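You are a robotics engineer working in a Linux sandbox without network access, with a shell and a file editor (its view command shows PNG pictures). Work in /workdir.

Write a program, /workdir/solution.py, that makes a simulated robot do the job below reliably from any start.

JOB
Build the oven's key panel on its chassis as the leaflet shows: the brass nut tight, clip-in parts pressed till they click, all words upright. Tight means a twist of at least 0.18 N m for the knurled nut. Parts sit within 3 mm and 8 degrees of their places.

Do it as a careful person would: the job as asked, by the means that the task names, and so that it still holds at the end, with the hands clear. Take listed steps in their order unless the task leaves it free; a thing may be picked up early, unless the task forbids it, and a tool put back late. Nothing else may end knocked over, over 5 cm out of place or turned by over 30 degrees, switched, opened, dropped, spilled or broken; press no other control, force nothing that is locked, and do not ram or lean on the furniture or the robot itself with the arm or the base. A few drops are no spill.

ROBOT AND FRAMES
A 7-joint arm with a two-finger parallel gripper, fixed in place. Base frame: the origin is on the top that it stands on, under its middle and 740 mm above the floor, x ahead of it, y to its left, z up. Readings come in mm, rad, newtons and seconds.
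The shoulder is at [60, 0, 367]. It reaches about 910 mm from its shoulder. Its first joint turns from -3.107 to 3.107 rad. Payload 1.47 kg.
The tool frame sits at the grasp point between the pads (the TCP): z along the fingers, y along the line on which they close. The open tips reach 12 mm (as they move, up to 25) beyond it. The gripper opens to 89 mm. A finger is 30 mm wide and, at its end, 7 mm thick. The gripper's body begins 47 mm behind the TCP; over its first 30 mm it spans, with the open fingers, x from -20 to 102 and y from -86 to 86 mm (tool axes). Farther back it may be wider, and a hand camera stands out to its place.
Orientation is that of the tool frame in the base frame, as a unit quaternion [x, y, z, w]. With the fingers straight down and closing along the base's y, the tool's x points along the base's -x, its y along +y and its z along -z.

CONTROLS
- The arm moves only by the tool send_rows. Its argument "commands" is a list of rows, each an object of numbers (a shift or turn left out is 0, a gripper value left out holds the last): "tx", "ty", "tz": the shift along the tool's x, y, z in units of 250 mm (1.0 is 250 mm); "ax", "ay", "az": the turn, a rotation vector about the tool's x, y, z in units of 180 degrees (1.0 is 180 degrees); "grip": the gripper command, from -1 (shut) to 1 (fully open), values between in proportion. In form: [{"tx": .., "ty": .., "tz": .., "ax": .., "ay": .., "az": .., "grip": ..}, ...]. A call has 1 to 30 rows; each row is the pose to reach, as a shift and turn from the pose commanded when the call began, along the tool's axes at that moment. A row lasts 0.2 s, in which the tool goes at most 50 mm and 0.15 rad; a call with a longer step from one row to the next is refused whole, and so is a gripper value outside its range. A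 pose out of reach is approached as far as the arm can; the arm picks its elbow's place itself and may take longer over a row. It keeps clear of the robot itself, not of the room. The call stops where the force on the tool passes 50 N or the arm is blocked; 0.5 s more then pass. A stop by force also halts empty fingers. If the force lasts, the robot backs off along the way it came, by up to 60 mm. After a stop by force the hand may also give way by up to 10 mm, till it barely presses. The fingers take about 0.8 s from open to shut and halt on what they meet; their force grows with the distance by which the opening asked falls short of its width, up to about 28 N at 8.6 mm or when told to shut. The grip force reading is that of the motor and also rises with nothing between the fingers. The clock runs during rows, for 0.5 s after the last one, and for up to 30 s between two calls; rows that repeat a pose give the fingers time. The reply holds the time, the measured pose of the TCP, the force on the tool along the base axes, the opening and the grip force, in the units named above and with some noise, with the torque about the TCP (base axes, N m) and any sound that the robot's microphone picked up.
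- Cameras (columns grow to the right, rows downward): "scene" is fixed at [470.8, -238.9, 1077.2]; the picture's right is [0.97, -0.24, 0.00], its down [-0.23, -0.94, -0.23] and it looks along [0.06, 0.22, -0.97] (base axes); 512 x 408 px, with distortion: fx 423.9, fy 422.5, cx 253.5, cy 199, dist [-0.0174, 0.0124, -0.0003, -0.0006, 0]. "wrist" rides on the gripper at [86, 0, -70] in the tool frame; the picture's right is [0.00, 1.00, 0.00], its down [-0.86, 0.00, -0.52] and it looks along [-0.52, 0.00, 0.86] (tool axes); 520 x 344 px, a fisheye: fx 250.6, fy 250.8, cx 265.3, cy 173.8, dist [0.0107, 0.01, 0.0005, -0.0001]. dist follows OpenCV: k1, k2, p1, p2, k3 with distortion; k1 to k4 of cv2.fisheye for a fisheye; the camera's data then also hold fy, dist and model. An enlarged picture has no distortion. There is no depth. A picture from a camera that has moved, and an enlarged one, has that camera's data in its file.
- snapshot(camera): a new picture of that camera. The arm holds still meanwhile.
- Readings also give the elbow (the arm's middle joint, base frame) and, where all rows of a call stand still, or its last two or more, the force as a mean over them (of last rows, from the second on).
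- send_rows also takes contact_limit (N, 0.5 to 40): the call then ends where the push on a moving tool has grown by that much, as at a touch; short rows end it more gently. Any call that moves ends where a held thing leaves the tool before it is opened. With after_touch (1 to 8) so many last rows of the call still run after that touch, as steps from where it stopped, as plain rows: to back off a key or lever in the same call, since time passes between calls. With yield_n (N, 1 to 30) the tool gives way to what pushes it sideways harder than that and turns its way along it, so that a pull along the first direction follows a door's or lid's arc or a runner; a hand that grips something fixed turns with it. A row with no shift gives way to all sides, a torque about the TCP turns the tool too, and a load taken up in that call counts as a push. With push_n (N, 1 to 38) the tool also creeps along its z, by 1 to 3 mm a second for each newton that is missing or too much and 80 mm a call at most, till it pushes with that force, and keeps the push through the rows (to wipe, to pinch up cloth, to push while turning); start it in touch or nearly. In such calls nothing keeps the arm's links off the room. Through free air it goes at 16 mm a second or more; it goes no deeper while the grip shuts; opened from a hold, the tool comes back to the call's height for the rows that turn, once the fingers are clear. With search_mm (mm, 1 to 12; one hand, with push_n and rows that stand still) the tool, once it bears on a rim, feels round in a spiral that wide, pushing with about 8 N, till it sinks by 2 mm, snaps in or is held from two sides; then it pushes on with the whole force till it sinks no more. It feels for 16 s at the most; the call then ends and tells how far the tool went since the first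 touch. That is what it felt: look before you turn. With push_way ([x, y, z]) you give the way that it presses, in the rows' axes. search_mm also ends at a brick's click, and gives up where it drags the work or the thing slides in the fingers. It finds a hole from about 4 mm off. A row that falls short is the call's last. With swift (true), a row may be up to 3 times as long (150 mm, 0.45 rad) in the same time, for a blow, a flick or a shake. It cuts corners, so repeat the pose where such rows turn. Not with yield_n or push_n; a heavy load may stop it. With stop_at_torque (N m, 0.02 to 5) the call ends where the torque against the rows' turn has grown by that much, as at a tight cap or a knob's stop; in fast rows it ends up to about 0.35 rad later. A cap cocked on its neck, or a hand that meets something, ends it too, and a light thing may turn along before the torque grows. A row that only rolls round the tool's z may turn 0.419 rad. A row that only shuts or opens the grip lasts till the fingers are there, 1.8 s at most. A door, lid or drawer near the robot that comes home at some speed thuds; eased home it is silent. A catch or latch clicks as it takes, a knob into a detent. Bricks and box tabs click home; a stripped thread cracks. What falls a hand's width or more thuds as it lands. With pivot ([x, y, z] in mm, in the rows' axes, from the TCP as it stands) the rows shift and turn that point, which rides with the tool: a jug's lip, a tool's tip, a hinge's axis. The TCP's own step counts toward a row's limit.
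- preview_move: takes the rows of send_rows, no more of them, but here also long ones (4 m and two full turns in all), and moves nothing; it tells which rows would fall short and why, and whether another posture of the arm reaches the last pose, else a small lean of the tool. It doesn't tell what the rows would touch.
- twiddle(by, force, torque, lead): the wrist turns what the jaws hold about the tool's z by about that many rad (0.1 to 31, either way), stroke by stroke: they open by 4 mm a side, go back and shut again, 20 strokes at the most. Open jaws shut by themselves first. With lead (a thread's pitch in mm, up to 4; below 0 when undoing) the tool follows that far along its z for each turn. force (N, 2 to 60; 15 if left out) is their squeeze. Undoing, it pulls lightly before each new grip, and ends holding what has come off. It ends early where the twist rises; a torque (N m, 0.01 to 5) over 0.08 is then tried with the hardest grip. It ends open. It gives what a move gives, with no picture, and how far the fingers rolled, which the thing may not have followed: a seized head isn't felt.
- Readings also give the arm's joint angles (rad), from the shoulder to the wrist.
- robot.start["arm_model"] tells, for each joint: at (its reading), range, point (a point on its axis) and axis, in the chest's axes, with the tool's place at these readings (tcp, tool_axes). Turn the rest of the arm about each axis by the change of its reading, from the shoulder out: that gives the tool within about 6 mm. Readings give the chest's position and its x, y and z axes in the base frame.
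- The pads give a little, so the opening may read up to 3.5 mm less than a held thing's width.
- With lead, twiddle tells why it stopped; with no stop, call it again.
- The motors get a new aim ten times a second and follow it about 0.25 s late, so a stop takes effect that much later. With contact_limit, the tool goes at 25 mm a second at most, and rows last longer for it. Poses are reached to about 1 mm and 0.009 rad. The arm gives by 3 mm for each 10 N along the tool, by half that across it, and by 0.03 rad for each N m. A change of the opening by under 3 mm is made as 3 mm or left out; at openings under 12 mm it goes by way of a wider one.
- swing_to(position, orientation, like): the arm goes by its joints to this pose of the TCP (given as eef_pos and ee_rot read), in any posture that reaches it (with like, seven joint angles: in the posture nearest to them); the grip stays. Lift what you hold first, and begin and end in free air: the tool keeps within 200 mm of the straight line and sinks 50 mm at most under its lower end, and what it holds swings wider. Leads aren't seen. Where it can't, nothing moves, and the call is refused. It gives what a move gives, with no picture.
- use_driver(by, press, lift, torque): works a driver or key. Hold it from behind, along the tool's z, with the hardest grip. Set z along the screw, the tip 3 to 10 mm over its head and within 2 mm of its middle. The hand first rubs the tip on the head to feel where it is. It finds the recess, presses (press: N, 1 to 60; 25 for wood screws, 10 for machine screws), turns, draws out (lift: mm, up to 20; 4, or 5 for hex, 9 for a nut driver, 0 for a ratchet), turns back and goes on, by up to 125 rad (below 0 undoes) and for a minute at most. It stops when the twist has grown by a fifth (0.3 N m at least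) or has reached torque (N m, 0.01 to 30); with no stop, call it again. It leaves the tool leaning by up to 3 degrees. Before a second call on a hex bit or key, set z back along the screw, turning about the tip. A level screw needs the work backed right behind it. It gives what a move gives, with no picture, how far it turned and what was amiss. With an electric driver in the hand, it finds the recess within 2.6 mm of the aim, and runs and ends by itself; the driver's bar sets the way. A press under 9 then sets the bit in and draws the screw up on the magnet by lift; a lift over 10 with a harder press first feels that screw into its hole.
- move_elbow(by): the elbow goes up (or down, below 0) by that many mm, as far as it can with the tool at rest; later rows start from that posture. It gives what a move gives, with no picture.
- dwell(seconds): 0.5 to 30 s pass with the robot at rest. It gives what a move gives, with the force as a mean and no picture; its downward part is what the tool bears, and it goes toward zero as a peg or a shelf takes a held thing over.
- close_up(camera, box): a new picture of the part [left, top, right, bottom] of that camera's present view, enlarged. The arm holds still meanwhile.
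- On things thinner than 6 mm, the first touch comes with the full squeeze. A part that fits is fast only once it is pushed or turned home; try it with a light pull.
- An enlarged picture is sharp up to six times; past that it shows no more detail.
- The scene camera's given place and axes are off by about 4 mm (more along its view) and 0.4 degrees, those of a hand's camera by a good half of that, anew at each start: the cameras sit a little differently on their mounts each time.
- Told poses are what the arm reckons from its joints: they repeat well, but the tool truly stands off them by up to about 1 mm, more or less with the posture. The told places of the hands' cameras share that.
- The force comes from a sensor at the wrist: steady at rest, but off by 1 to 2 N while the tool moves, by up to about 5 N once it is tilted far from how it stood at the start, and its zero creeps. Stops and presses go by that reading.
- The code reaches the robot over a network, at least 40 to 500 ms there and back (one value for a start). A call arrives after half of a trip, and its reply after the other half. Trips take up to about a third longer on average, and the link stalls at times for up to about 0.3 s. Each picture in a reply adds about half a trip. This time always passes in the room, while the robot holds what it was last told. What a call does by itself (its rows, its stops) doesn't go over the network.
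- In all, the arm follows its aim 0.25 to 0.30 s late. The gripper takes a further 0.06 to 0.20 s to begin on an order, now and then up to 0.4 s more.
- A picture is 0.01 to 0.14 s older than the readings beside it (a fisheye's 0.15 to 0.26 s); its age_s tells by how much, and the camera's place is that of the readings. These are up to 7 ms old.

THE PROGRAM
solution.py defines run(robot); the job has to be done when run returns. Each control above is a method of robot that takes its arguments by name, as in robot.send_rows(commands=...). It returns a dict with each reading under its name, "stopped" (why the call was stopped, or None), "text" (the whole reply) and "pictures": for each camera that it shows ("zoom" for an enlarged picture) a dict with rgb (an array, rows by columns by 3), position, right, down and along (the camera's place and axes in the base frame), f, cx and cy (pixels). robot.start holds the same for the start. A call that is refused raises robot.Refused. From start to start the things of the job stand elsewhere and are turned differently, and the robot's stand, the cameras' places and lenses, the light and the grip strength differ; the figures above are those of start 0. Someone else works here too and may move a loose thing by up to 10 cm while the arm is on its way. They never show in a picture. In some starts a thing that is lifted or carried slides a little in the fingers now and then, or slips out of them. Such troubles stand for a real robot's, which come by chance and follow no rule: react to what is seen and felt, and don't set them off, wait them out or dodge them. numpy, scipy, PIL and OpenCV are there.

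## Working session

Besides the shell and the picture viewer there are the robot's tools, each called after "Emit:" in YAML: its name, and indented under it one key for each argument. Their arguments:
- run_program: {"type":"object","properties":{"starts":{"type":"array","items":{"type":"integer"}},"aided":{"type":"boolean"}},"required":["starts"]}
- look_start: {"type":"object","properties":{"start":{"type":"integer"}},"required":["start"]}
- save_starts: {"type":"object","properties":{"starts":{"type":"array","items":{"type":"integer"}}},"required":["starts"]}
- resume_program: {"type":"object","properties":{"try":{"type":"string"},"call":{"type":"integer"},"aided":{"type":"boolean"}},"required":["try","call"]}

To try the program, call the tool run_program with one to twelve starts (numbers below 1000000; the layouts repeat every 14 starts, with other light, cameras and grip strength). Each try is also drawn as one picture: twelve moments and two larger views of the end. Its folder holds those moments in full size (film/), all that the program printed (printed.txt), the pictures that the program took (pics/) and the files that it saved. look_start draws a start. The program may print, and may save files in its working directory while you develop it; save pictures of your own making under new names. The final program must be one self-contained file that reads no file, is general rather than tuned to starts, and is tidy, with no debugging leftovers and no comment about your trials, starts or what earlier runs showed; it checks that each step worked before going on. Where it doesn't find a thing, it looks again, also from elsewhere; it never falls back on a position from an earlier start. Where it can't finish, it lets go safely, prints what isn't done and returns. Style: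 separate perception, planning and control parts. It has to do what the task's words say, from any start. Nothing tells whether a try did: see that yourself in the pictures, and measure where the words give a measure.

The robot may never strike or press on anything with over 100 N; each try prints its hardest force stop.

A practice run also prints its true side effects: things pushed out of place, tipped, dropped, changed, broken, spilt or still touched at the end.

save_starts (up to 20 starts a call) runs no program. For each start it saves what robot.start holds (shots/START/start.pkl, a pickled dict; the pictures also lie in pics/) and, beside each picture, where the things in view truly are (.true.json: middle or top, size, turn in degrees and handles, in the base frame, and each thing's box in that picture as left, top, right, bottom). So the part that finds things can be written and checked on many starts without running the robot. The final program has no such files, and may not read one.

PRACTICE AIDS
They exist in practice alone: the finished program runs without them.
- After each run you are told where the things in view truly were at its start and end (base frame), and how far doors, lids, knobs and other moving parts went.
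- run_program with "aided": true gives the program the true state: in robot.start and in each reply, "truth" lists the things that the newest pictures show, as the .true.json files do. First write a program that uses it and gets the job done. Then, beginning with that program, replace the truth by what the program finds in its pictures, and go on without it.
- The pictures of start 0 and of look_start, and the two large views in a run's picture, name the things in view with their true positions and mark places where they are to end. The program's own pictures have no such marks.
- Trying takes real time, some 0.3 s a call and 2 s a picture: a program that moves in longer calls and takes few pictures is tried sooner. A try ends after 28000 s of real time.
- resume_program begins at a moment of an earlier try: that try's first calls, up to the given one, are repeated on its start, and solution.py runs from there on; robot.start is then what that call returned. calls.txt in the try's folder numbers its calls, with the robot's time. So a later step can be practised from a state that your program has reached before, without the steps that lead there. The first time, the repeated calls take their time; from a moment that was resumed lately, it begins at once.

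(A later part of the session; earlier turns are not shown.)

```bash
cd /workdir && cat src/38_fallen.py src/39_scene.py src/50_kinematics.py src/70_arm.py
```

```text
def strangeness(part, view, point, table):
    """For each pixel, from 0 to 1, how unlike the part's surface it is."""
    scale = view.pixels_per_mm(point)
    if part.body.coiled:
        grey = view.shade.mean(2)
        detail = cv2.GaussianBlur(grey, (0, 0), max(0.25 * scale, 0.7)) - cv2.GaussianBlur(grey, (0, 0), 0.8 * scale)
        glint = cv2.morphologyEx(np.abs(detail), cv2.MORPH_CLOSE, disc(round(0.7 * scale)))
        return 1 - np.clip(cv2.morphologyEx(glint, cv2.MORPH_OPEN, disc(round(2.5 * scale))) / 0.35, 0, 1)
    small = cv2.resize(view.rgb, None, fx=0.5, fy=0.5, interpolation=cv2.INTER_AREA)
    miss = np.clip((colour_misses(part, small, table, 12) - 0.1) / 0.35, 0, 1)
    return cv2.resize(np.float32(miss), tuple(view.size))


def directions(step, turn):
    """Unit vectors about a step apart, over the azimuths up to a turn; the axes are among them."""
    for polar in np.linspace(0, np.pi, 2 * round(np.pi / 2 / step) + 1):
        count = max(4 * round(turn * np.sin(polar) / step / 4), 1)
        yield from (heading(turn * k / count) * np.sin(polar) + UP * np.cos(polar) for k in range(count))


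@lru_cache(maxsize=None)
def outlooks(body, count=44):
    """Directions in a body's frame, and for each its edges as seen from there: points, spans, normals, shares."""
    towards, tables = np.array(list(directions(0.26, 2 * np.pi))), []
    for toward in towards:
        edges = body.shape.seen_from(body.centre + 220 * unit(toward + 0.01))
        share = np.cumsum(edges.weight * np.linalg.norm(edges.span, axis=1))
        edges = edges.pick(np.searchsorted(share, share[-1] * (np.arange(count) + 0.5) / count))
        beside = edges.points + 1.5 * edges.out - 100 * toward
        rim = edges.outline & ~body.solid.hides(beside, body.centre + 1e4 * toward)
        tables.append(np.c_[edges.points - body.centre, edges.span, edges.out, rim / max(rim.sum(), 1)])
    return towards, np.array(tables)


@lru_cache(maxsize=None)
def turns_of(body):
    """Rotations spread over all the ways in which a body can lie."""
    spin = 2 * np.pi / max(24, 2 * round(max(body.size) / 4))
    tilts = [turn_between(up, UP) for up in directions(0.26, 0.0 if body.round else np.pi)]
    yaws = np.arange(0, 2 * np.pi, spin)
    return np.array([(pose(turn=(0, 0, yaw)) @ tilt)[:3, :3] for tilt in tilts for yaw in yaws])


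def lookalikes(body, view, strange, centres, step, bins=12):
    """How like the body a view is, for each of its turns and about nearby centres: (scores, each centre's column)."""
    middle, eye = centres.mean(0), view.pose[:3, 3]
    distance, plane = np.linalg.norm(eye - middle), shifted(turn_between(UP, unit(eye - middle)), middle)
    cells = lambda points: np.round(points[..., :2] * distance / (distance - points[..., 2:]) / step).astype(int)
    spots, columns = np.unique(cells(apply(inverse(plane), centres)), axis=0, return_inverse=True)
    half = int(0.62 * np.linalg.norm(body.size) / step) + 3
    line = np.arange(-np.abs(spots).max() - half, np.abs(spots).max() + half + 0.6, 0.5) * step
    blurred = cv2.GaussianBlur(np.dstack([view.shade, strange]), (0, 0), 0.2 * step * view.pixels_per_mm(middle))
    flat, shown = view.flat(plane, line, line, blurred)
    grain = grain_of(flat[..., :3], 1.3) * shown[..., None]
    layers = [np.maximum(grain @ np.float32([np.cos(twice), np.sin(twice)]), 0)
              for twice in np.arange(bins) * 2 * np.pi / bins]
    layers = np.dstack(layers + [np.where(shown, flat[..., 3], 0.7)])[::2, ::2]
    turns, (towards, tables) = plane[:3, :3].T @ turns_of(body), outlooks(body)
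    table = tables[np.argmax(turns[:, 2] @ towards.T, axis=1)]
    points, spans, outs = (table[..., k:k + 3] @ turns.transpose(0, 2, 1) for k in (0, 3, 6))
    normals = np.round(np.arctan2(spans[..., 0], -spans[..., 1]) / np.pi * bins).astype(int) % bins
    index = lambda points, layer: (cells(points) @ (1, len(layers))) * (bins + 1) + layer
    aside = 1.3 * step * outs
    places = np.c_[index(points, normals), index(points + aside, bins), index(points - aside, bins)]
    weights = np.c_[np.full(normals.shape, 1 / normals.shape[1]), 0.3 * table[..., 9], -0.6 * table[..., 9]]
    used, places = np.unique(places, return_inverse=True)
    row_starts = np.arange(len(turns) + 1) * weights.shape[1]
    templates = sparse.csr_matrix((np.float32(weights.ravel()), places.ravel(), row_starts))
    origins = ((spots + np.abs(spots).max() + half) @ (1, len(layers))) * (bins + 1)
    return templates @ np.float32(layers).ravel()[used[:, None] + origins], columns.ravel()


def glimpses(part, views, point, reach, scene, each=5):
    """Poses in which a part may lie near a point, each with how well all the views bear it out."""
    body, turns, tile = part.body, turns_of(part.body), 52
    step, strange = max(1.3, max(body.size) / 26), [strangeness(part, view, point, scene.table) for view in views]
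    if body.round:
        heights = (body.size[0] * np.hypot(turns[:, 2, 0], turns[:, 2, 1]) + body.size[2] * np.abs(turns[:, 2, 2])) / 2
    else:
        heights = np.abs(turns[:, 2]) @ body.size / 2
    level = np.abs(turns[:, 2]).max(1) > 0.999
    line = np.arange(-tile / 2, tile / 2, step)
    for middle in point * (1, 1, 0) + grid(reach + 0.3 * tile, tile):
        centres = middle + np.array(list(itertools.product(line, line, np.arange(heights.min(), 62, step))))
        gaps = clearance(scene.things(part), centres[:, None], 0.0, reach=60.0, floor=False)
        centres = centres[(gaps > 1.5) & (np.minimum(gaps, centres[:, 2]) < heights.max() + step)]
        if len(centres) < 9:
            continue
        seen = [lookalikes(body, view, image, centres, step) for view, image in zip(views, strange)]
        likely = np.argsort(-sum(scores.max(0)[columns] for scores, columns in seen))[:400]
        joint = sum(scores[:, columns[likely]] for scores, columns in seen) / len(views)
        lift = centres[likely, 2] - heights[:, None]
        joint += 0.04 * (level[:, None] & (np.abs(lift) < step)) - (lift < -step)
        for _ in range(each):
            row, column = np.unravel_index(np.argmax(joint), joint.shape)
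            place = pose(centres[likely[column]], Rotation.from_matrix(turns[row]).as_rotvec()) @ pose(-body.centre)
            yield joint[row, column], place
            alike = np.einsum("nij,ij->n", turns, turns[row]) > 1 + 2 * np.cos(0.3)
            joint[np.ix_(alike, np.linalg.norm(centres[likely] - centres[likely[column]], axis=1) < 2.1 * step)] = -1


def weigh(part, views, fit, scene, covers):
    """A sighting from a fit to several views: edges, colour and print count for it, a clash with things against it."""
    body, place = part.body, fit.pose
    inner = apply(place, np.r_[body.outline(-1.0, body.deck - 1), body.outline(-0.25 * body.size[1], body.size[2] / 3)])
    gaps = clearance(scene.things(part), inner[:, None], 0.0, floor=False)
    clash = np.mean(gaps < -0.8) + np.mean(inner[:, 2] < -0.8)
    quality = fit.score * min(1.0, fit.seen / 0.7)
    quality -= np.median([surface_miss(part, view, place, scene.table) for view in views])
    quality += 0.03 * place[2, 2] - 1.5 * clash * (scene.over_seat(part, place) is None)
    if body.hollow:
        upturned = place @ body.flip if place[2, 2] > 0 else place
        bore = np.median([mark_match(hole_mark(7.5), view, upturned, body.hollow)[0] for view in views])
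        quality -= max(place[2, 2] * (bore - 0.45), 0)
    if part.mark is None:
        return Sighting(part, place, quality, True)
    top, matches = apply(place, [2 * body.centre]), []
    for view in views:
        eye = view.pose[:3, 3]
        hidden = any(shape.hides(apply(inverse(T), top), apply(inverse(T), eye), 0.5)[0] for shape, T in covers)
        if unit(eye - top[0]) @ place[:3, 2] > 0.3 and not hidden:
            upright, turned = mark_match(part.mark, view, place, body.size[2])
            matches.append(upright - max(turned - upright, 0) if part.worded else upright)
    best = max(matches, default=0.45)
    return Sighting(part, place, quality + 0.5 * (min(best, 0.8) - 0.5), best > 0.58)


def find_fallen(part, views, point, reach, scene):
    """The likeliest pose of a part that lies any way round near a point."""
    body, things = part.body, scene.things(part)
    slack = (3, 3, 3, 0.15, 0.15, 0.002 if body.round else 0.15)
    rough = sorted(glimpses(part, views, point, reach, scene), key=lambda pair: -pair[0])
    wide = max(5, round(0.06 * max(body.size) * views[0].pixels_per_mm(point)))

    def settle(place, rounds):
        near = [(shape, T) for shape, T in things if shape.gap(apply(inverse(T) @ place, [body.centre]))[0] < 70]
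        return weigh(part, views, refine(body.shape, views, place, slack, near, rounds), scene, near)

    quality = lambda sighting: sighting.quality
    guesses = [place for _, place in rough[:16]]
    if np.linalg.norm((scene.seat(part)[:3, 3] - point)[:2]) < reach:
        guesses += [shifted(scene.seat(part), lift * UP) for lift in np.arange(0, body.entry, 3.0)]
    found = [settle(place, ((wide, wide / 2), (4, 2), (3, 1.5))) for place in guesses]
    quarters = (0, 2) if body.round else (0, 1, 2, 3)
    for sighting in sorted(found, key=quality)[-2:]:
        for quarter, half in itertools.product(quarters, (0, 1) if part.worded else (0,)):
            rolled = sighting.pose @ body.rolled((quarter * np.pi / 2, 0, 0)) @ body.rolled((0, 0, half * np.pi))
            found.append(settle(rolled, ((6, 3), (4, 2), (3, 1.5))))
    best = max(found, key=quality)
    nudges = [pose(sign * 3 * axis) for axis in np.eye(3) for sign in (-1, 1)]
    nudges += [body.rolled(sign * 0.12 * axis) for axis in np.eye(3)[:2] for sign in (-1, 1)]
    best = max([best] + [settle(best.pose @ nudge, ((5, 2.5), (3, 1.5), (3, 1.5))) for nudge in nudges], key=quality)
    place, lying = body.tidied(best.pose), body.on_face(best.pose)
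    rests = np.abs(apply(place, body.corners()) - apply(lying, body.corners()))[:, 2].max() < 2.8
    return Sighting(part, lying if rests else place, best.quality, best.legible)


@dataclass
class Scene:
    """What is known of the bench."""
    chassis: np.ndarray
    table: np.ndarray                              # its colour
    edge: float                                    # its front edge, as a y of the chassis' frame
    fixtures: list                                 # (shape, pose) of what is never moved
    loose: dict = field(default_factory=dict)      # poses of the parts on the table
    fitted: list = field(default_factory=list)     # the parts on the chassis

    def things(self, but=None, fixtures=True):
        parts = {**self.loose, **{part: self.seat(part) for part in self.fitted}}
        return ([(CHASSIS, self.chassis)] + self.fixtures * fixtures
                + [(part.body.solid, place) for part, place in parts.items() if part is not but])

    def neighbours(self, part, within):
        """The loose parts that stand near a loose part, the nearest first."""
        points = apply(self.loose[part], part.body.skin())
        gaps = {other: other.body.solid.gap(apply(inverse(place), points)).min()
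                for other, place in self.loose.items() if other is not part}
        return sorted((other for other in gaps if gaps[other] < within), key=gaps.get)

    def from_edge(self, points):
        """How far points lie inside the table's front edge."""
        return apply(inverse(self.chassis), points)[..., 1] - self.edge

    def assembly(self):
        """The chassis and the parts on it as one shape."""
        shape = Shape().add(CHASSIS, (0, 0, 0))
        for part in self.fitted:
            shape.add(part.body.shape, part.seat)
        return shape

    def seat(self, part):
        return self.chassis @ flat_pose(*part.seat, part.turn)

    def over_seat(self, part, place):
        """How far a part at a pose is above its home, if it is over its place and the right way round; else None."""
        body, offset = part.body, inverse(self.seat(part)) @ part.body.tidied(place)
        turn = 0.0 if body.round else wrap(yaw_of(offset), np.pi * (1 + part.worded))
        x, y, z = apply(offset, body.centre) - body.centre
        return z if offset[2, 2] > 0.98 and abs(turn) < 0.12 and np.hypot(x, y) < 2.8 and z > -2.5 else None

    def in_guides(self, part):
        """Whether a loose part is on its place and needs a push at the most."""
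        height = self.over_seat(part, self.loose[part])
        return height is not None and height < (part.body.guided + 0.5 if part.joint == "clip" else 2.0)

    def mark_fitted(self, part):
        del self.loose[part]
        self.fitted.append(part)


# =============================================================================
# Planning: what the arm reaches, what the hand would meet, and how to take a part
# =============================================================================

class Kinematics:
    """The arm's joints, from the model that the robot gives at the start."""

    # Joint angles to start from, the joint that keeps its angle, and how near to the robot and how far it is of use.
    # The first posture has the elbow up. Two turn the wrist outward, which lets the hand come close to the robot's
    # stand, two swing the elbow aside, and the last stretches the arm out with a straight wrist.
    POSTURES = [((0, 0.4, 0, 2.0, 0, 0.8, 0), 2, (0, 1000)),
                ((0, 0.4, 0, 2.9, 2.5, 0.1, 0), 4, (0, 330)), ((0, 0.4, 0, 2.9, -2.5, 0.1, 0), 4, (0, 330)),
                ((0, 0.4, 0.7, 2.0, 0, 0.8, 0), 2, (0, 760)), ((0, 0.4, -0.7, 2.0, 0, 0.8, 0), 2, (0, 760)),
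                ((0, 1.3, 0, 1.1, 0, 0.0, 0), 4, (760, 1000))]

    def __init__(self, start):
        model = start["arm_model"]
        chest = pose(start["chest position"])
        chest[:3, :3] = np.transpose(start["chest axes"])
        self.zero, self.limits = np.array(model["at"]), np.array(model["range"])
        self.points, self.axes = apply(chest, model["point"]), unit(model["axis"]) @ chest[:3, :3].T
        self.tool = pose(apply(chest, model["tcp"]))
        self.tool[:3, :3] = chest[:3, :3] @ Rotation.from_matrix(np.transpose(model["tool_axes"])).as_matrix()

    def forward(self, joints):
        """Tool poses, joint points and joint axes for rows of joint angles."""
        T = np.tile(np.eye(4), (len(joints), 1, 1))
        points, axes = [], []
        for point, axis, angle in zip(self.points, self.axes, (joints - self.zero).T):
            points.append(T[:, :3, :3] @ point + T[:, :3, 3])
            axes.append(T[:, :3, :3] @ axis)
            step = np.tile(np.eye(4), (len(joints), 1, 1))
            step[:, :3, :3] = Rotation.from_rotvec(angle[:, None] * axis).as_matrix()
            step[:, :3, 3] = point - step[:, :3, :3] @ point
            T = T @ step
        return T @ self.tool, np.stack(points, 1), np.stack(axes, 1)

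    def solve(self, goals, posture=0):
        """Joint angles for tool poses in one of the postures, and whether each is reached with something to spare."""
        goals = np.reshape(goals, (-1, 4, 4))
        wrist = goals[:, :3, 3] - 200 * goals[:, :3, 2] - self.points[0]
        seed, kept, _ = self.POSTURES[posture]
        joints = np.tile(np.array(seed, float), (len(goals), 1))
        azimuth = np.arctan2(wrist[:, 1], wrist[:, 0])
        joints[:, 0] = azimuth - 0.7 * joints[:, 2]
        joints[:, 6] = wrap(azimuth - joints[:, 4] - np.arctan2(goals[:, 1, 1], goals[:, 0, 1]) + np.pi / 2)
        joints, within = self.follow(goals, joints, kept)
        return joints, within & (np.abs(joints[:, 1] - seed[1]) < (0.6 if kept == 4 else 1.6))

    def follow(self, goals, joints, kept=None):
        """Like solve, but from given joint angles."""
        joints, free = joints.copy(), np.arange(7) != kept
        for _ in range(30):
            tools, points, axes = self.forward(joints)
            turn = Rotation.from_matrix(goals[:, :3, :3] @ tools[:, :3, :3].transpose(0, 2, 1)).as_rotvec()
            miss = np.c_[goals[:, :3, 3] - tools[:, :3, 3], 300 * turn]
            if np.abs(miss).max() < 0.05:
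                break
            slopes = np.concatenate([np.cross(axes, tools[:, None, :3, 3] - points), 300 * axes], 2)[:, free]
            damped = slopes @ slopes.transpose(0, 2, 1) + 100 * np.eye(free.sum())
            step = np.linalg.solve(damped, slopes @ miss[..., None])[..., 0]
            joints[:, free] += step / np.maximum(np.abs(step).max(1, keepdims=True) / 0.5, 1)
        joints[:, 6] = wrap(joints[:, 6])
        shoulder, elbow, wrist = points[:, 1], points[:, 3], points[:, 5]
        length = lambda v: np.linalg.norm(v, axis=1)
        spare = length(elbow - shoulder) + length(wrist - elbow) - length(wrist - shoulder)
        within = ((joints > self.limits[:, 0] + 0.08) & (joints < self.limits[:, 1] - 0.08)).all(1)
        return joints, within & (length(miss) < 1.0) & (spare > 5)

    def trace(self, path, joints):
        """Joint angles along a path of tool poses, each step with the least motion; None where the arm can't follow."""
        rows = [joints]
        for goal in path:
            (angles,), (within,) = self.follow(goal[None], rows[-1][None])
            if not within or np.abs(angles - rows[-1]).max() > 0.6:
                return None
            rows.append(angles)
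        return np.array(rows[1:])


# =============================================================================
# Control: the arm
# =============================================================================

class Setback(Exception):
    """A step did not go as planned; it may be tried again."""


class Impasse(Exception):
    """The job can't be taken further."""


class Arm:
    """The robot's controls, with a record of the commanded pose that rows start from."""

    # How far the tool gives for each newton, along the axes outward from the robot, sideways and up.
    GIVE = np.array([[0.64, 0, 0.28], [0, 0.6, 0], [0.28, 0, 0.53]])

    def __init__(self, robot):
        self.robot, self.reading = robot, robot.start
        self.kinematics = Kinematics(robot.start)
        self.aim = self.tool
        self.lens = View(robot.start["pictures"]["wrist"])
        self.mount = inverse(self.tool) @ self.lens.told
        self.correction = np.eye(4)
        self.tare = np.zeros(3)
        self.heard = []    # sounds since this was last cleared
        self.pops = 0      # how often a clip was heard to come open

    @property
    def tool(self):
        return pose(self.reading["eef_pos"], Rotation.from_quat(self.reading["ee_rot"]).as_rotvec())

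    @property
    def opening(self):
        return self.reading["opening"]

    @property
    def joints(self):
        return np.array(self.reading["joint angles"])

    @property
    def force(self):
        return np.array(self.reading["wrist_force"]) - self.tare

    def call(self, control, **arguments):
        try:
            reply = getattr(self.robot, control)(**arguments)
        except self.robot.Refused as refusal:
            raise Setback(f"{control} was refused: {refusal}") from None
        if "eef_pos" in reply:
            self.reading = reply
        sounds = re.findall(r"\w+", " ".join(re.findall(r"heard: (.*)", reply["text"])))
        self.heard += sounds
        self.pops += sounds.count("pop")
        return reply

    def poses(self, goals, step):
        """Poses that lead in short straight steps from the commanded one through the goals."""
        for here, goal in zip((self.aim, *goals), goals):
            change = inverse(here) @ goal
            shift, turn = change[:3, 3], turn_of(change)
            count = int(max(1, np.ceil(np.linalg.norm(shift) / step), np.ceil(np.linalg.norm(turn) / 0.14)))
            yield from (here @ pose(shift * k / count, turn * k / count) for k in range(1, count + 1))

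    def row(self, goal, opening):
        change = inverse(self.aim) @ goal
        values = np.r_[change[:3, 3] / 250, turn_of(change) / np.pi]
        row = dict(zip(("tx", "ty", "tz", "ax", "ay", "az"), values.tolist()))
        return row if opening is None else dict(row, grip=float(np.clip(2 * opening / FULL_OPENING - 1, -1, 1)))

    def move(self, *goals, opening=None, step=45.0, hold=0, **options):
        """Go through the goals, or stay, while the jaws go to an opening; returns whether the tool got there."""
        poses = list(self.poses(goals or (self.aim,), step))
        poses += poses[-1:] * hold
        for first in range(0, len(poses), 30):
            some = poses[first:first + 30]
            reply = self.call("send_rows", commands=[self.row(goal, opening) for goal in some], **options)
            if reply["stopped"] or "out of reach" in reply["text"]:
                self.aim = self.tool
                return False
            self.aim = some[-1]
        return True

    def feel(self, goal):
        """Go slowly towards a pose; returns whether the tool touched something on the way."""
        self.tare = np.array(self.reading["wrist_force"])
        return not self.move(goal, step=2.0, contact_limit=4)

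    def press(self, force):
        """Bear straight down on what the tool touches with about this force, and with none sideways."""
        x, y = self.tool[:2, 3] - self.kinematics.points[0, :2]
        axes = flat_pose(0, 0, 0, np.arctan2(y, x))[:3, :3]
        self.move(shifted(self.aim, axes @ self.GIVE @ axes.T @ (self.force - force * UP)), step=1.6, hold=1)

    def swing(self, joints):
        """Go by the joints, in a straight line; in shorter legs or by rows where the robot refuses the whole way."""
        for _ in range(12):
            start = self.joints
            whole = np.abs(joints - start).max()
            shares = [1.0] + [share for share in (0.5, 0.25, 0.7, 0.35, 0.12) if whole > 0.4]
            gone = next((share for share in shares if self.leg(start + share * (joints - start))), None)
            if gone is None:
                gone = min(0.4 / whole, 1.0)
                tools = self.kinematics.forward(np.linspace(start, start + gone * (joints - start), 6))[0]
                if not self.move(*tools[1:], step=25):
                    break
            if gone == 1.0:
                return
        raise Setback("the arm found no way there")

    def leg(self, joints):
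        """One swing; returns False where the robot refuses it."""
        goal = self.kinematics.forward(joints[None])[0][0]
        try:
            reply = self.call("swing_to", position=goal[:3, 3].tolist(), like=joints.tolist(),
                              orientation=Rotation.from_matrix(goal[:3, :3]).as_quat().tolist())
        except Setback:
            return False
        self.aim = self.tool if reply["stopped"] else goal
        if reply["stopped"]:
            raise Setback(f"the arm was stopped on its way: {reply['stopped']}")
        return True

    def camera_at(self, position, yaw, pitch):
        """The tool pose that puts the hand camera at a place; the angles are in degrees."""
        turn = tool_pose((0, 0, 0), np.radians(yaw), np.radians(pitch))
        return shifted(turn, np.array(position) - apply(turn, self.mount[:3, 3]))

    def camera_on(self, point, distance, yaw, pitch):
        """The tool pose that aims the hand camera at a point."""
        along = (self.camera_at(point, yaw, pitch) @ self.mount)[:3, 2]
        return self.camera_at(point - distance * along, yaw, pitch)

    def rest(self):
        self.call("dwell", seconds=0.5)

    def look(self, points=None):
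        """A picture from the hand camera: the whole view, or an enlargement that holds these points."""
        if points is None:
            picture = self.call("snapshot", camera="wrist")["pictures"]["wrist"]
        else:
            pixels = self.lens.pixels(apply(inverse(self.tool @ self.mount @ self.correction), points))
            middle, half = (pixels.max(0) + pixels.min(0)) / 2, np.maximum(np.ptp(pixels, axis=0) / 2, 40)
            middle = np.clip(middle, 20, self.lens.size - 20)
            box = np.r_[np.maximum(middle - half, 0), np.minimum(middle + half, self.lens.size - 1)]
            reply = self.call("close_up", camera="wrist", box=[int(value) for value in np.round(box)])
            picture = reply["pictures"]["zoom"]
        return View(picture, self.correction, [(finger_shape(self.opening), self.tool)])
```

```bash
cd /workdir && cat src/52_plan.py
```

```text
STANDOFF = 75.0    # how far back along the fingers a reach begins and ends
CARRY_HEIGHT = 30.0    # of a carried part over the table; the tallest loose part passes under it


def clearance(things, points, pads, reach=12.0, floor=True):
    """For each row of points, how far it keeps from the things, less each point's pad; reach at the most."""
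    pads = np.broadcast_to(pads, points.shape[:-1])
    gaps = np.minimum(points[..., 2] - pads + 3.0 if floor else pads + reach, reach)
    grow, low, high = reach + pads.max(), points.min((0, 1)), points.max((0, 1))
    for shape, place in things:
        corners = apply(place, box_corners(*shape.bounds))
        first, last = corners.min(0) - grow, corners.max(0) + grow
        if (first < high).all() and (last > low).all():
            near = points[..., 2] < last[2]
            near[near] = ((points[near] > first) & (points[near] < last)).all(-1)
            if near.any():
                gaps[near] = np.minimum(gaps[near], shape.gap(apply(inverse(place), points[near])) - pads[near])
    return gaps.min(-1)


@lru_cache(maxsize=None)
def hand_points(opening, step):
    """Points over the hand, each with the room that it needs."""
    fingers, palm = finger_shape(opening).skin(step), palm_shape(opening).skin(20.0)
    return np.r_[fingers, palm], np.r_[np.zeros(len(fingers)), np.full(len(palm), 4.0)]


@lru_cache(maxsize=None)
def tip_points(opening):
    """Points round the ends of the fingers."""
    sides = (opening / 2, opening / 2 + 7, -opening / 2, -opening / 2 - 7)
    return np.array(list(itertools.product(np.linspace(-15, 15, 7), sides, [tip_reach(opening)])))


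def carried(tools, points):
    return points @ tools[:, :3, :3].transpose(0, 2, 1) + tools[:, None, :3, 3]


def backed(tool, by):
    return tool @ pose((0, 0, -by))


def outward(frame):
    """A half turn for a frame whose x points back at the robot, where the wrist is at its limit; otherwise none."""
    return flat_pose(0, 0, 0, np.pi * (frame[0, 0] < -0.5))


@dataclass
class Grasp:
    place: np.ndarray            # the part's pose
    hold: np.ndarray             # the tool's pose in the part's frame
    widths: tuple                # the least and the most that the shut jaws may read
    opening: float
    direct: bool                 # the part can be fitted as it is held
    cost: float
    landing: tuple = (np.eye(4), np.eye(4))    # on a spot of the table: its pose as it is let go, and then at rest
    joints: np.ndarray = None    # of the arm at the standoff

    @property
    def tool(self):
        return self.place @ self.hold

    @property
    def parting(self):
        """The opening that lets the part go on the table."""
        return min(self.widths[1] + 9, FULL_OPENING)


def hold_on(body, across, pitch, offset, tips):
    """A hold across the body's width (0) or length (1), or None where the pads would get too little of it."""
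    width, length = body.size[1 - across], body.size[across]
    turn = tool_pose((0, 0, 0), across * np.pi / 2, pitch)
    tip = tip_reach(width)
    height = tips - apply(turn, [(-15, 0, tip), (15, 0, tip)])[:, 2].min()
    pad = apply(turn, list(itertools.product(np.arange(-14, 15.0), [0], tip - np.arange(2.5, 25)))) + height * UP
    pad = pad[pad[:, 2] < body.deck][:, [across, 2]]
    if len(pad) == 0:
        return None
    middle = pad[:, 0].mean() - offset
    bite = pad[np.abs(pad[:, 0] - middle) < (1.5 if body.round else length / 2 - 2)]
    if len(bite) < (8 if body.round else 24) or np.ptp(bite[:, 1]) < 2.0:
        return None
    return shifted(turn, height * UP - middle * heading(across * np.pi / 2))


def settled(hold):
    """A hold as it is once the pads have turned the part square to them and centred it."""
    hold = flat_pose(0, 0, 0, -wrap(np.arctan2(hold[1, 1], hold[0, 1]), np.pi / 2)) @ hold
    return hold @ pose((0, inverse(hold)[1, 3] + 4 * hold[2, 1], 0))


@lru_cache(maxsize=None)
def holds_for(body):
    """The ways to hold a body: (hold, least and most width between the pads, whether it suits the fitting, cost)."""
    holds = list(web_holds(body)) if body.web else []
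    heights = sorted({body.tips, 2.0, max(body.deck - 5.5, 2.0)})
    for across, pitch, offset, tips in itertools.product(
            (0,) if body.round else (0, 1), (0, 15, 25, 35, 45, 53, -12, -20),
            (0, -4, 4, -8, 8, -12, 12, -16, 16), heights):
        width, hold = body.size[1 - across], hold_on(body, across, np.radians(pitch), offset, tips)
        if hold is None or width > FULL_OPENING - 4:
            continue
        suits = across == 0 and pitch == 0 and abs(offset) <= 4 and tips >= body.tips
        cost = 0.3 * abs(offset) + abs(pitch) / 12 + 0.5 * across + (0.4 * (tips - body.tips) if suits else 0.15 * tips)
        holds.append((hold, (width, width), suits, cost))
        if offset == 0 and tips == 2.0:
            holds += [(*askew, False, cost + extra) for *askew, extra in askew_holds(body, hold, across)]
    return holds


def askew_holds(body, hold, across):
    """For tight corners and the edge of the reach: the hand leans to one finger, or is turned against the sides."""
    width, length = body.size[1 - across], body.size[across]
    tip = tip_reach(width)
    twists = (0,) if body.round else (0, 15, -15, 30, -30, 45, -45)
    for lean, twist in itertools.product(np.radians((0, 7, -7)), np.radians(twists)):
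        sine, cosine = abs(np.sin(twist)), np.cos(twist)
        span = min((width + 30 * sine) / cosine, width * cosine + length * sine) + 12 * abs(lean)
        if (lean or twist) and abs(lean) * (span + 10) < body.size[2] - 7 and span < FULL_OPENING - 4:
            leaning = hold @ pose((0, 0, tip), (lean, 0, 0)) @ pose((0, 0, -tip))
            leaning = shifted(leaning, abs(lean) * (span / 2 + 10) * UP)
            least = min(body.head) if twist else body.head[1 - across]
            yield flat_pose(0, 0, 0, twist) @ leaning, (least, span), 40 * abs(lean) + 18 * abs(twist)


def web_holds(body, depth=5.0):
    """The corners of the pitched fingers dip into two windows in the body's top and take what is between them."""
    width, rows = body.web
    for pitch, y in itertools.product(np.radians((40, 50, 58)), rows):
        corner = (0, y + depth * (np.tan(pitch) - 1 / np.tan(pitch)) / 2, body.size[2] - depth)
        yield tool_pose(corner, np.pi / 2, pitch) @ pose((15, 0, -tip_reach(width))), (width, width), False, 12.0


def landings(body, held):
    """Ways to put down a body that lies so in the tool frame: (its pose as it is let go, as it comes to lie, cost).

    It may be let go on an edge, if it is sure to fall from there on one of its faces.
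    """
    for pitch in np.radians(np.arange(-30, 63, 4)):
        let_go = body.on_ground(tool_pose((0, 0, 0), 0, pitch) @ held)
        lying = body.on_face(let_go)
        rising = np.abs(let_go[2, :3])
        _, beside, face = np.argsort(rising)
        tilt, tipping = np.arccos(min(rising[face], 1.0)), np.arctan2(body.size[beside], body.size[face])
        if tilt < np.clip(tipping - 0.11, 0.06, 0.6):
            quarter_turns = 1 - round(lying[2, 2])
            yield let_go, lying, 25 * quarter_turns + 8 * (tilt / tipping) ** 2 + 4 * tilt + 2 * abs(pitch)


def rescues(body, place, axis, side):
    """Grasps of a body that lies any way round, with the jaws closing along one of its axes."""
    width, across = body.size[axis], side * place[:3, axis]
    face = body.centre + grid(max(body.size) * 0.6, 1.0, np.delete(np.eye(3), axis, 0))
    face = face[np.all([body.solid.gap(face + np.eye(3)[axis] * by * (width / 2 - 0.3)) < 0 for by in (-1, 1)], axis=0)]
    if len(face) == 0 or width > FULL_OPENING - 4:
        return
    for pitch in np.radians(np.arange(-25, 58, 5)):
        turn = tool_pose(apply(place, body.centre), np.arctan2(across[0], -across[1]), 0, -np.arcsin(across[2]))
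        turn = turn @ pose(turn=(0, pitch, 0))
        held = inverse(turn) @ place
        contact = apply(held, face)[:, ::2]
        depths = contact[:, 1].min() + 4.5 * 1.12 ** np.arange(15)
        tips = np.array(list(itertools.product(np.arange(-18, 19, 2.0), depths)))
        from_tips = contact - tips[:, None]
        bite = ((np.abs(from_tips[..., 0]) < 14) & (from_tips[..., 1] < -2.5)).sum(1)
        ends = box_corners((-15, -width / 2 - 9, 0), (15, width / 2 + 9, 0))[::2]
        corners = np.insert(tips, 1, 0, axis=1)[:, None] + ends
        costs, ways = np.full(len(tips), np.inf), [None] * len(tips)
        for *landing, cost in landings(body, held):
            better = (apply(landing[0] @ inverse(held), corners)[..., 2].min(1) > 1.0) & (cost < costs)
            costs[better], ways = cost, [landing if new else old for new, old in zip(better, ways)]
        costs += 100 / np.maximum(bite, 1) + 0.05 * np.abs(tips[:, 0]) + 2 * abs(pitch) + 4 * abs(across[2])
        for index in np.nonzero((bite >= 10) & (apply(turn, corners)[..., 2].min(1) > 1.2) & (costs < np.inf))[0]:
            hold = inverse(held) @ pose((tips[index, 0], 0, tips[index, 1] - tip_reach(width)))
            for gap, gap_cost in ((4, 0), (2, 1.5)):
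                yield Grasp(place, hold, (width, width + 1), min(width + 2 * gap, FULL_OPENING), False,
                            costs[index] + gap_cost, ways[index])


class Planner:
    REGRASP_COST = 10.0
    EASY_ROOM = 3.5

    def __init__(self, kinematics, scene):
        self.kinematics, self.scene = kinematics, scene

    def hand_room(self, tool, opening, things, backs=(0, 12, 28, 50, STANDOFF)):
        """The least clearance of the hand on its way along the fingers to a pose."""
        points, pads = hand_points(round(opening), 3.5)
        return clearance(things, carried(np.array([backed(tool, by) for by in backs]), points), pads).min()

    def link_room(self, joints, things):
        """The clearance of the upper arm, the forearm and the wrist for rows of joint angles."""
        tools, centres, axes = self.kinematics.forward(joints)
        shoulder, elbow, wrist = centres[:, 1], centres[:, 3], centres[:, 5]
        forearm = wrist + axes[:, 4] * ((elbow - wrist) * axes[:, 4]).sum(1, keepdims=True)
        flange = tools[:, :3, 3] - 150 * tools[:, :3, 2]
        links = (((shoulder + 2 * elbow) / 3, elbow, 3), (forearm, wrist, 8), (wrist, flange, 5))
        points = np.concatenate([np.linspace(*link, axis=1) for link in links], 1)
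        return clearance(things, points, np.interp(np.arange(16), (0, 2, 11, 13), (70, 80, 80, 55)))

    def arm_room(self, joints, opening, things, load=()):
        """The clearance of the hand, its load and the links for rows of joint angles."""
        tools = self.kinematics.forward(joints)[0]
        points, pads = hand_points(round(opening), 8.0)
        points, pads = np.r_[points, np.reshape(load, (-1, 3))], np.r_[pads, np.zeros(len(load))]
        return np.minimum(clearance(things, carried(tools, points), pads), self.link_room(joints, things))

    def reachable(self, tools, choices=None):
        """Joint angles at the standoffs of tool poses, and the first posture (or -1) that goes on to each pose."""
        ends = np.reshape([(backed(tool, STANDOFF), tool) for tool in tools], (-1, 2, 4, 4))
        found, postures = np.zeros((len(ends), 7)), np.full(len(ends), -1)
        distances = np.linalg.norm(ends[:, 1, :2, 3], axis=1)
        for posture, (_, _, (near, far)) in enumerate(self.kinematics.POSTURES[:choices]):
            left = (postures < 0) & (distances > near) & (distances < far)
            if left.any():
                joints, within = self.kinematics.solve(ends[left], posture)
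                found[left] = joints[::2]
                smooth = np.abs(joints[::2] - joints[1::2]).max(1) < 1.0
                postures[left] = np.where(within[::2] & within[1::2] & smooth, posture, -1)
        return found, postures

    def suits_seat(self, part, hold, width):
        """Whether a part held so can be put home and let go, even if the hand is a little off along the part."""
        tool, things = self.scene.seat(part) @ hold, self.scene.things(part)
        return all(self.hand_room(tool @ pose((off, 0, 0)), opening, things, (0,)) > 0.6
                   for off in (-2, 2) for opening in (width, width + RELEASE))

    def grasps(self, part, place):
        """Every grasp of a part at a pose, before the room and the arm's reach are considered."""
        body = part.body
        if not stands(place):
            turns = np.arange(0, np.pi, np.pi / 12) if body.round else (0,)
            for turn, axis, side in itertools.product(turns, range(3), (1, -1)):
                turned = body.tidied(place) @ flat_pose(0, 0, 0, turn)
                if abs(turned[2, axis]) < 0.55 and not (body.round and (axis == 0 or axis == 2 and turn)):
                    yield from rescues(body, turned, axis, side)
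            return
        turns = np.arange(0, 2 * np.pi, np.pi / 12) - yaw_of(place) if body.round else (0, np.pi)
        facing = outward(self.scene.seat(part))
        for hold, widths, suits, cost in holds_for(body):
            hold = facing @ hold
            suits = suits and self.suits_seat(part, hold, widths[0])
            for turn, (gap, gap_cost) in itertools.product(turns, ((5, 0), (3, 0.7), (1.8, 2))):
                turned = flat_pose(0, 0, 0, turn)
                direct = suits and not (part.worded and turn)
                frames = (place, turned @ hold) if part.worded else (place @ turned, hold)
                yield Grasp(*frames, widths, min(widths[1] + 2 * gap, FULL_OPENING), direct,
                            cost + gap_cost + self.REGRASP_COST * (not direct))

    def grasp(self, part, joints_now, biases=(), spare=0.8):
        """The best grasp of a loose part; biases are (tool pose, cost) pairs for grasps turned like that pose."""
        things, best = self.scene.things(part), None
        grasps = list(self.grasps(part, self.scene.loose[part]))
        for grasp, (tool, cost) in itertools.product(grasps, biases):
            grasp.cost += cost * (np.vdot(tool[:3, :3], grasp.tool[:3, :3]) > 1 + 2 * np.cos(0.2))
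        grasps.sort(key=lambda grasp: grasp.cost)
        for first in range(0, len(grasps), 150):
            if best and grasps[first].cost > best.cost:
                break
            batch = grasps[first:first + 150]
            tips = np.array([apply(grasp.tool, tip_points(round(grasp.opening))) for grasp in batch])
            batch = list(itertools.compress(batch, clearance(things, tips, 0.0, 2.0) > spare))
            for grasp, joints, posture in zip(batch, *self.reachable([grasp.tool for grasp in batch])):
                grasp.joints = joints
                grasp.cost += 0.5 * np.abs(joints - joints_now).max() + 2 * np.clip(abs(joints[4]) - 0.8, 0, 1)
                grasp.cost += (posture > 0) * (1 + self.REGRASP_COST * grasp.direct)
                grasp.direct &= posture == 0
                beaten = best and grasp.cost >= best.cost
                if posture < 0 or beaten or self.hand_room(grasp.tool, grasp.opening, things, (0,)) < spare:
                    continue
                room = min(self.hand_room(grasp.tool, grasp.opening, things),
                           self.arm_room(joints[None], grasp.opening, things)[0])
                grasp.cost += max(4.0 - room, 0) ** 2
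                letting_go = grasp.landing[0] @ grasp.hold
                lands = grasp.direct or self.hand_room(letting_go, grasp.parting, [], (0,)) > self.EASY_ROOM
                if room > spare and lands and (not best or grasp.cost < best.cost):
                    best = grasp
        return best

    def rest_spots(self, part, grasp, near):
        """Free spots of the table for a held part; the best are near and let it be taken next the way it is fitted."""
        scene, (let_go, lying) = self.scene, grasp.landing
        things, radius = scene.things(part), np.hypot(*part.body.size[:2]) / 2
        spots = np.array(list(itertools.product(np.arange(-270, 271, 15.0), np.arange(-165, 141, 15.0), [0])))
        across = np.sign(spots[:, 0]) != np.sign(apply(inverse(scene.chassis), near)[0])
        spots = apply(scene.chassis, spots) * (1, 1, 0)
        room = clearance(things, spots[:, None] + UP * [[6], [106]], np.zeros(2), 200.0, floor=False) - radius
        awkward = np.abs(np.linalg.norm(spots[:, :2] - self.kinematics.points[0, :2], axis=1) - 490) - 120
        costs = np.linalg.norm(spots - near, axis=1) / 100 + 2 * across
        costs += np.maximum(awkward, 0) / 20 - np.minimum(room, 35) / 12
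        following = (after for after in sorted(self.grasps(part, lying), key=lambda after: after.cost)
                     if self.hand_room(after.tool, after.opening, []) > self.EASY_ROOM)
        following = list(itertools.islice(following, 1 if stands(lying) else 12))
        tool, others = let_go @ grasp.hold, []
        turns = yaw_of(grasp.tool) - yaw_of(tool) + np.pi / 6 * np.array(sorted(range(-5, 7), key=abs))
        free = (room > 10) & (scene.from_edge(spots) > 60)
        for spot in spots[free][np.argsort(costs[free])]:
            frames = np.array([flat_pose(*spot, turn) for turn in turns])
            for frame in itertools.compress(frames, self.easy(frames @ tool, itertools.repeat(grasp.parting), things)):
                afters = [frame @ after.tool for after in following]
                if any(self.easy(afters, [after.opening for after in following], things)):
                    yield frame
                else:
                    others.append(frame)
        yield from others

    def rest_spot(self, part, grasp, joints, start, blocked):
        """Where to set a held part down, away from blocked points and if possible at the end of a low path; or None."""
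        spots = (spot for spot in self.rest_spots(part, grasp, start[:3, 3] * (1, 1, 0))
                 if all(np.linalg.norm(spot[:3, 3] - point) > 50 for point in blocked))
        first = None
        for spot in itertools.islice(spots, 24):
            goal = shifted(spot @ grasp.landing[0], CARRY_HEIGHT * UP)
            if self.carry(part, grasp, joints, start, goal, vias=1) is not None:
                return spot
            first = spot if first is None else first
        return first

    def easy(self, tools, openings, things):
        """For one tool pose after the other, whether it is reached with room to spare and without a twisted wrist."""
        for tool, opening, joints, posture in zip(tools, openings, *self.reachable(tools, 1)):
            roll, spin = (1.65, 2.85) if tool[2, 2] > -0.8 else (1.0, 2.4)
            yield (posture == 0 and joints[3] > 0.95 and abs(joints[4]) < roll and abs(joints[6]) < spin
                   and self.hand_room(tool, opening, things) > self.EASY_ROOM
                   and self.arm_room(joints[None], opening, things)[0] > self.EASY_ROOM)

    def vias(self, part, start, goal, count):
        """Points to go by, the best first: ways that are short and pass little over things or near the table's edge."""
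        vias = list(itertools.product(np.arange(-300, 301, 25.0), np.arange(-175, 151, 25.0), [0]))
        vias = np.r_[apply(self.scene.chassis, vias), [(start + goal) / 2]] * (1, 1, 0)
        shares, costs = (np.arange(10)[:, None] + 0.5) / 10, 0
        for end in (start * (1, 1, 0), goal * (1, 1, 0)):
            points = (vias[:, None] + shares * (end - vias[:, None])).reshape(-1, 3)
            columns = points[:, None] + UP * [[6], [85]]
            gaps = clearance(self.scene.things(part), columns, part.body.size[1] / 2, floor=False)
            risk = 2.5 * np.clip(1 - gaps / 12, 0, 1) + 4 * np.clip(1 - self.scene.from_edge(points) / 70, 0, 1)
            costs = costs + np.linalg.norm(end - vias, axis=1) * (1 + risk.reshape(len(vias), -1).mean(1))
        for _ in range(count):
            via = vias[np.argmin(costs)]
            costs = costs + 1000 * (np.linalg.norm(vias - via, axis=1) < 55)
            yield via

    def low_path(self, part, grasp, start, via, goal, turn, at_via):
        """Tool poses that take a held part by a via, just over what is on the way, turning it before or at the via."""
        body, centre = part.body, lambda place: apply(place, part.body.centre) * (1, 1, 0)
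        tilt = turn_of(inverse(start) @ flat_pose(0, 0, 0, -turn) @ goal)
        stops = [(centre(start), 0), (via, 0 if at_via else 1), (via, 1), (centre(goal), 1)]
        places = [start]
        for (a, first), (b, last) in zip(stops, stops[1:]):
            angle = (last - first) * (abs(turn) + np.linalg.norm(tilt))
            count = int(np.ceil(max(np.linalg.norm(b - a) / 24, angle / 0.135)))
            for share in np.arange(1, count + 1) / max(count, 1):
                done = first + share * (last - first)
                lying = body.on_ground(flat_pose(0, 0, 0, done * turn) @ start @ pose(turn=done * tilt))
                places.append(shifted(lying, a + share * (b - a) + CARRY_HEIGHT * UP))
        places[0] = shifted(body.on_ground(start), centre(start) + CARRY_HEIGHT * UP)
        points = np.r_[body.skin(), apply(grasp.hold, hand_points(round(grasp.widths[0]), 8.0)[0])]
        lifts = np.arange(0, 56, 5.0)
        tried = carried(np.array([shifted(place, lift * UP) for place in places for lift in lifts]), points)
        gaps = clearance(self.scene.things(part, fixtures=False), tried, 0.0, floor=False)
        clear = gaps.reshape(len(places), -1) > 7.5
        needed = ndimage.maximum_filter1d(np.where(clear.any(1), lifts[np.argmax(clear, 1)], lifts[-1]), 3)
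        needed[0] = max(needed[0], start[2, 3] - places[0][2, 3])
        needed[-1] = max(needed[-1], goal[2, 3] - places[-1][2, 3])
        return np.array([shifted(place, lift * UP) for place, lift in zip(places, needed)] + [goal]) @ grasp.hold

    def carry(self, part, grasp, joints, start, goal, vias=6):
        """A low path for a held part that the arm can follow from its joint angles and go down from, or None."""
        things, load = self.scene.things(part), apply(inverse(grasp.hold), part.body.skin())
        turn = wrap(np.arctan2(*(goal @ grasp.hold)[1::-1, 1]) - np.arctan2(*(start @ grasp.hold)[1::-1, 1]))
        for via, at_via in itertools.product(self.vias(part, start[:3, 3], goal[:3, 3], vias), (False, True)):
            for way in (turn, turn - 2 * np.pi * np.sign(turn)):
                path = self.low_path(part, grasp, start, via, goal, way, at_via)
                angles = self.kinematics.trace([*path, shifted(path[-1], -CARRY_HEIGHT * UP)], joints)
                if angles is not None:
                    room = self.arm_room(np.r_[joints[None], angles[:-2]], grasp.widths[0], things, load)
                    if room[1:].min() > min(room[0] - 1, 5) and self.link_room(angles[-2:], things).min() > 0:
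                        return path
                    break
        return None

    def raised(self, joints):
        """Joint angles for a few places above the tool, some of them drawn towards the middle of the arm's reach."""
        tool = self.kinematics.forward(joints[None])[0][0]
        out = np.r_[tool[:2, 3] - self.kinematics.points[0, :2], 0]
        goals = [shifted(tool, up * UP + unit(out) * np.clip(470 - np.linalg.norm(out), -by, by))
                 for up, by in ((60, 0), (90, 50), (130, 110), (140, 0), (220, 200), (240, 0))]
        found, within = self.kinematics.follow(np.array(goals), np.tile(joints, (len(goals), 1)))
        return [[]] + [[angles] for angles in found[within]]

    def route(self, start, goal, opening, things, load=()):
        """Rows of joint angles that lead from the start to the goal, clear of the things."""
        middle = list(self.kinematics.solve(tool_pose(apply(self.scene.chassis, (0, -60, 280)), 0.0))[0])
        ways = [first + between + last
                for between in ([], middle) for first in self.raised(start) for last in self.raised(goal)]
        best = (-6.0, None)
        for way in sorted(ways, key=len):
            ends = np.array([start, *way, goal])
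            path = np.concatenate([np.linspace(a, b, int(np.abs(b - a).max() / 0.06) + 2)
                                   for a, b in zip(ends, ends[1:])])
            room = self.arm_room(path, opening, things, load)
            heights = self.kinematics.forward(path)[0][:, 2, 3]
            sag = min(heights[0], heights[-1], 150.0) - heights.min()
            spare = room.min() - min(room[0], room[-1], 10.0) - max(sag - 8, 0) / 8
            if spare > best[0] and room.min() > min(room[0], room[-1], 0.0) - 1:
                best = (spare, ends[1:])
            if spare > -1.0:
                break
        return best[1]
```

```bash
cd /workdir && cat src/72_survey.py
```

```text
class Surveyor:
    """Moves the hand camera about and keeps the scene up to date."""

    # The table is looked over in strips: the camera's x, the hand's pitch in degrees, and the strip's first and last x.
    STRIPS = ((330, 0, 60, 340), (420, 15, 270, 550), (640, 15, 480, 760), (800, 20, 690, 970))

    def __init__(self, arm, parts):
        self.arm, self.parts = arm, parts
        self.scene = self.planner = None
        self.last_seen = {}    # poses of the parts before they were looked for anew

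    @property
    def wanted(self):
        return [part for part in self.parts if not self.scene or part not in self.scene.fitted]

    def travel(self, joints, held=None, hold=None):
        """Swing to joint angles by a way that is clear of all that is known."""
        load = apply(inverse(hold), held.body.skin()) if held else ()
        way = self.planner.route(self.arm.joints, joints, self.arm.opening, self.scene.things(held), load)
        if way is None:
            raise Setback("no clear way was found")
        for stop in way:
            self.arm.swing(stop)

    def approach(self, tool, held=None, hold=None):
        """Swing to the standoff of a tool pose."""
        (joints,), (posture,) = self.planner.reachable([tool])
        if posture < 0:
            raise Setback("the place is out of reach")
        self.travel(joints, held, hold)

    def go(self, tool):
        """Take the empty hand to a pose and let it settle; returns whether it can get there."""
        joints, within = self.arm.kinematics.solve(tool)
        cramped = self.planner and self.planner.arm_room(joints, self.arm.opening, self.scene.things())[0] < 8
        if not within[0] or cramped:
            return False
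        self.travel(joints[0]) if self.planner else self.arm.swing(joints[0])
        self.arm.rest()
        return True

    def find_bench(self):
        """Find the chassis from high above, calibrate the hand camera on it, and find the two sheets behind it."""
        arm = self.arm
        arm.move(shifted(arm.aim, 80 * UP), opening=FULL_OPENING)
        for x, y in ((600, -20), (560, 180), (560, -220), (700, 0)):
            if self.go(arm.camera_at((x, y, 480), 0, 12)):
                overview = arm.look()
                chassis = find_chassis(CHASSIS, overview)
                if chassis.score * chassis.seen > 0.35:
                    break
        else:
            raise Impasse("the chassis was not found")
        edge = table_edge(overview, chassis.pose)
        self.scene = Scene(chassis.pose, table_colour(overview, chassis.pose), edge,
                           [(ROBOT_STAND, np.eye(4)), (WALL, chassis.pose @ flat_pose(0, edge))])
        self.planner = Planner(arm.kinematics, self.scene)
        results = [self.calibrate()]
        while results[-1][1].score < 0.65 and len(results) < 3:
            results.append(self.calibrate(25 * len(results)))
        arm.correction, fit = max(results, key=lambda result: result[1].score)
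        self.scene.chassis = fit.pose
        self.scene.fixtures += self.find_sheets()

    def calibrate(self, turn=0):
        """The hand camera's correction and the fit of the chassis, from close views on several sides of it."""
        chassis, views = self.scene.chassis, []
        for yaw, y in ((90, 50), (150, 0), (0, 90), (-90, -60), (0, -90)):
            if self.go(chassis @ tool_pose((0, y, 90), np.radians(yaw - turn))):
                corners = [(x, np.clip(y + by, -135, 135), 0) for x in (-50, 50) for by in (-70, 70)]
                views.append(self.arm.look(apply(chassis, corners)))
        if len(views) < 2:
            raise Impasse("the chassis can't be seen from close by")
        return fit_mount(CHASSIS, views, levelled(fit_mount(CHASSIS, views, chassis)[1].pose))

    def find_sheets(self):
        """The shape and the pose of each sheet; they are looked at from further places while one is in doubt."""
        chassis, best = self.scene.chassis, {}
        for x in (100, -60, 230):
            if self.go(self.arm.camera_at(apply(chassis, (x, 60, 425)), np.degrees(yaw_of(chassis)) + 90, 35)):
                view = self.arm.look()
                for sheet in SHEETS:
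                    new = find_sheet(sheet, view, chassis)
                    best[sheet[0]] = max(best.get(sheet[0], new), new, key=lambda fit: fit.score)
                if all(fit.score > 0.62 for fit in best.values()):
                    break
        return [(shape, fit.pose) for shape, fit in best.items()]

    def scan(self, region, parts):
        """Sightings of parts that stand in a region (x0, y0, x1, y1) of the table."""
        x0, y0, x1, y1 = region
        view = self.arm.look(np.array([(x, y, 0) for x in (x0, x1) for y in (y0, y1)]))
        covers = [(CHASSIS, self.scene.chassis)] + self.scene.fixtures
        return find_parts(view, parts, self.scene, covers, (x0 - 40, y0 - 40, x1 + 40, y1 + 40))

    def survey(self, asides=(0, 90, -90)):
        """Look the whole table over for the parts that are not fitted; again from the sides while one is in doubt."""
        wanted, y, sightings = self.wanted, self.scene.chassis[1, 3], []
        self.arm.move(opening=FULL_OPENING)
        for aside in asides:
            for camera_x, pitch, x0, x1 in self.STRIPS:
                if self.go(self.arm.camera_at((camera_x, y + aside, 450), 0, pitch)):
                    sightings += self.scan((x0, y - 270, x1, y + 30), wanted)
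                    sightings += self.scan((x0, y - 10, x1, y + 290), wanted)
            found = assign(sightings)
            if all(part in found and found[part].sure for part in wanted):
                break
        self.last_seen.update(self.scene.loose)
        self.scene.loose = {part: sighting.pose for part, sighting in found.items()}
        return found

    def scan_round(self, part, point):
        """A sighting of a part that stands on the table not far from a point, or None."""
        x, y, _ = point
        if not self.go(self.arm.camera_at((np.clip(x + 60, 330, 800), y, 420), 0, 18 if x > 300 else 0)):
            return None
        known = [Sighting(other, place, 0.6, True)
                 for other, place in self.scene.loose.items() if other.body is part.body]
        return assign(known + self.scan((x - 130, y - 130, x + 130, y + 130), [part, *self.scene.loose])).get(part)

    def aim_at(self, point, side):
        """Aim the hand camera at a point from about one side, as near as it can; returns whether there was a way."""
        for distance, pitch, turn in itertools.product((215, 300, 390), (-6, 10, 24, 45), (0, 25, -25)):
            tool = self.arm.camera_on(point, distance, side + turn, pitch)
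            sight_line = np.linspace(point, (tool @ self.arm.mount)[:3, 3], 20)[2:]
            if clearance(self.scene.fixtures, sight_line[None], 0.0)[0] > 5 and self.go(tool):
                return True
        return False

    def hunt(self, part, point, reach=60):
        """A sighting of a part that lies any way round near a point, from views on up to four sides, or None."""
        point, margin = np.r_[point[:2], 18.0], 0.3 * max(part.body.size)
        field_of_view = point + grid(72 + margin, 12)
        views = [self.arm.look(field_of_view) for side in (-90, 0, 90, 180) if self.aim_at(point, side)]
        if len(views) < 2:
            return None
        sighting = find_fallen(part, views, point, reach + margin, self.scene)
        centre = apply(sighting.pose, part.body.centre)
        off_centre = np.linalg.norm((centre - point)[:2]) > (55 if sighting.quality > 0.7 else 25)
        if reach > 25 and sighting.quality > 0.25 and off_centre:
            return self.hunt(part, centre, 25) or sighting
        return sighting

    def searches(self, part, last, fallen):
        """Ever wider looks for a part: round its last place, all over the table, and on the chassis."""
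        standing = lambda sighting: sighting if sighting and sighting.sure else None
        if last is not None:
            if not fallen:
                yield standing(self.scan_round(part, last[:3, 3]))
            yield self.hunt(part, last[:3, 3])
        seen = self.survey((0, 90)).get(part)
        if seen:
            yield (fallen or not seen.sure) and self.hunt(part, seen.pose[:3, 3], 25) or standing(seen)
        around = [] if last is None else [last[:3, 3] + 100 * heading(turn) for turn in np.arange(6) * np.pi / 3]
        for point in around + [apply(self.scene.chassis, (0, y, 0)) for y in (-85, 0, 85)]:
            yield self.hunt(part, point)

    def look_for(self, part, fallen):
        """Find a part again that is not where it was; returns whether its print was read."""
        last = self.last_seen[part] = self.scene.loose.pop(part, self.last_seen.get(part))
        best = None
        self.arm.move(opening=FULL_OPENING)
        for sighting in self.searches(part, last, fallen):
            best = sighting if sighting and (not best or sighting.quality > best.quality) else best
            if best and best.quality > 0.5:
                break
        if not best or best.quality < 0.33:
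            raise Impasse(f"the {part.name} was not found")
        # The nut's two ends look alike: it is taken to lie the way round that it was left.
        other_way = part.joint == "thread" and last is not None and last[:3, 2] @ best.pose[:3, 2] < -0.5
        self.scene.loose[part] = best.pose @ part.body.flip if other_way else best.pose
        return best.legible
```

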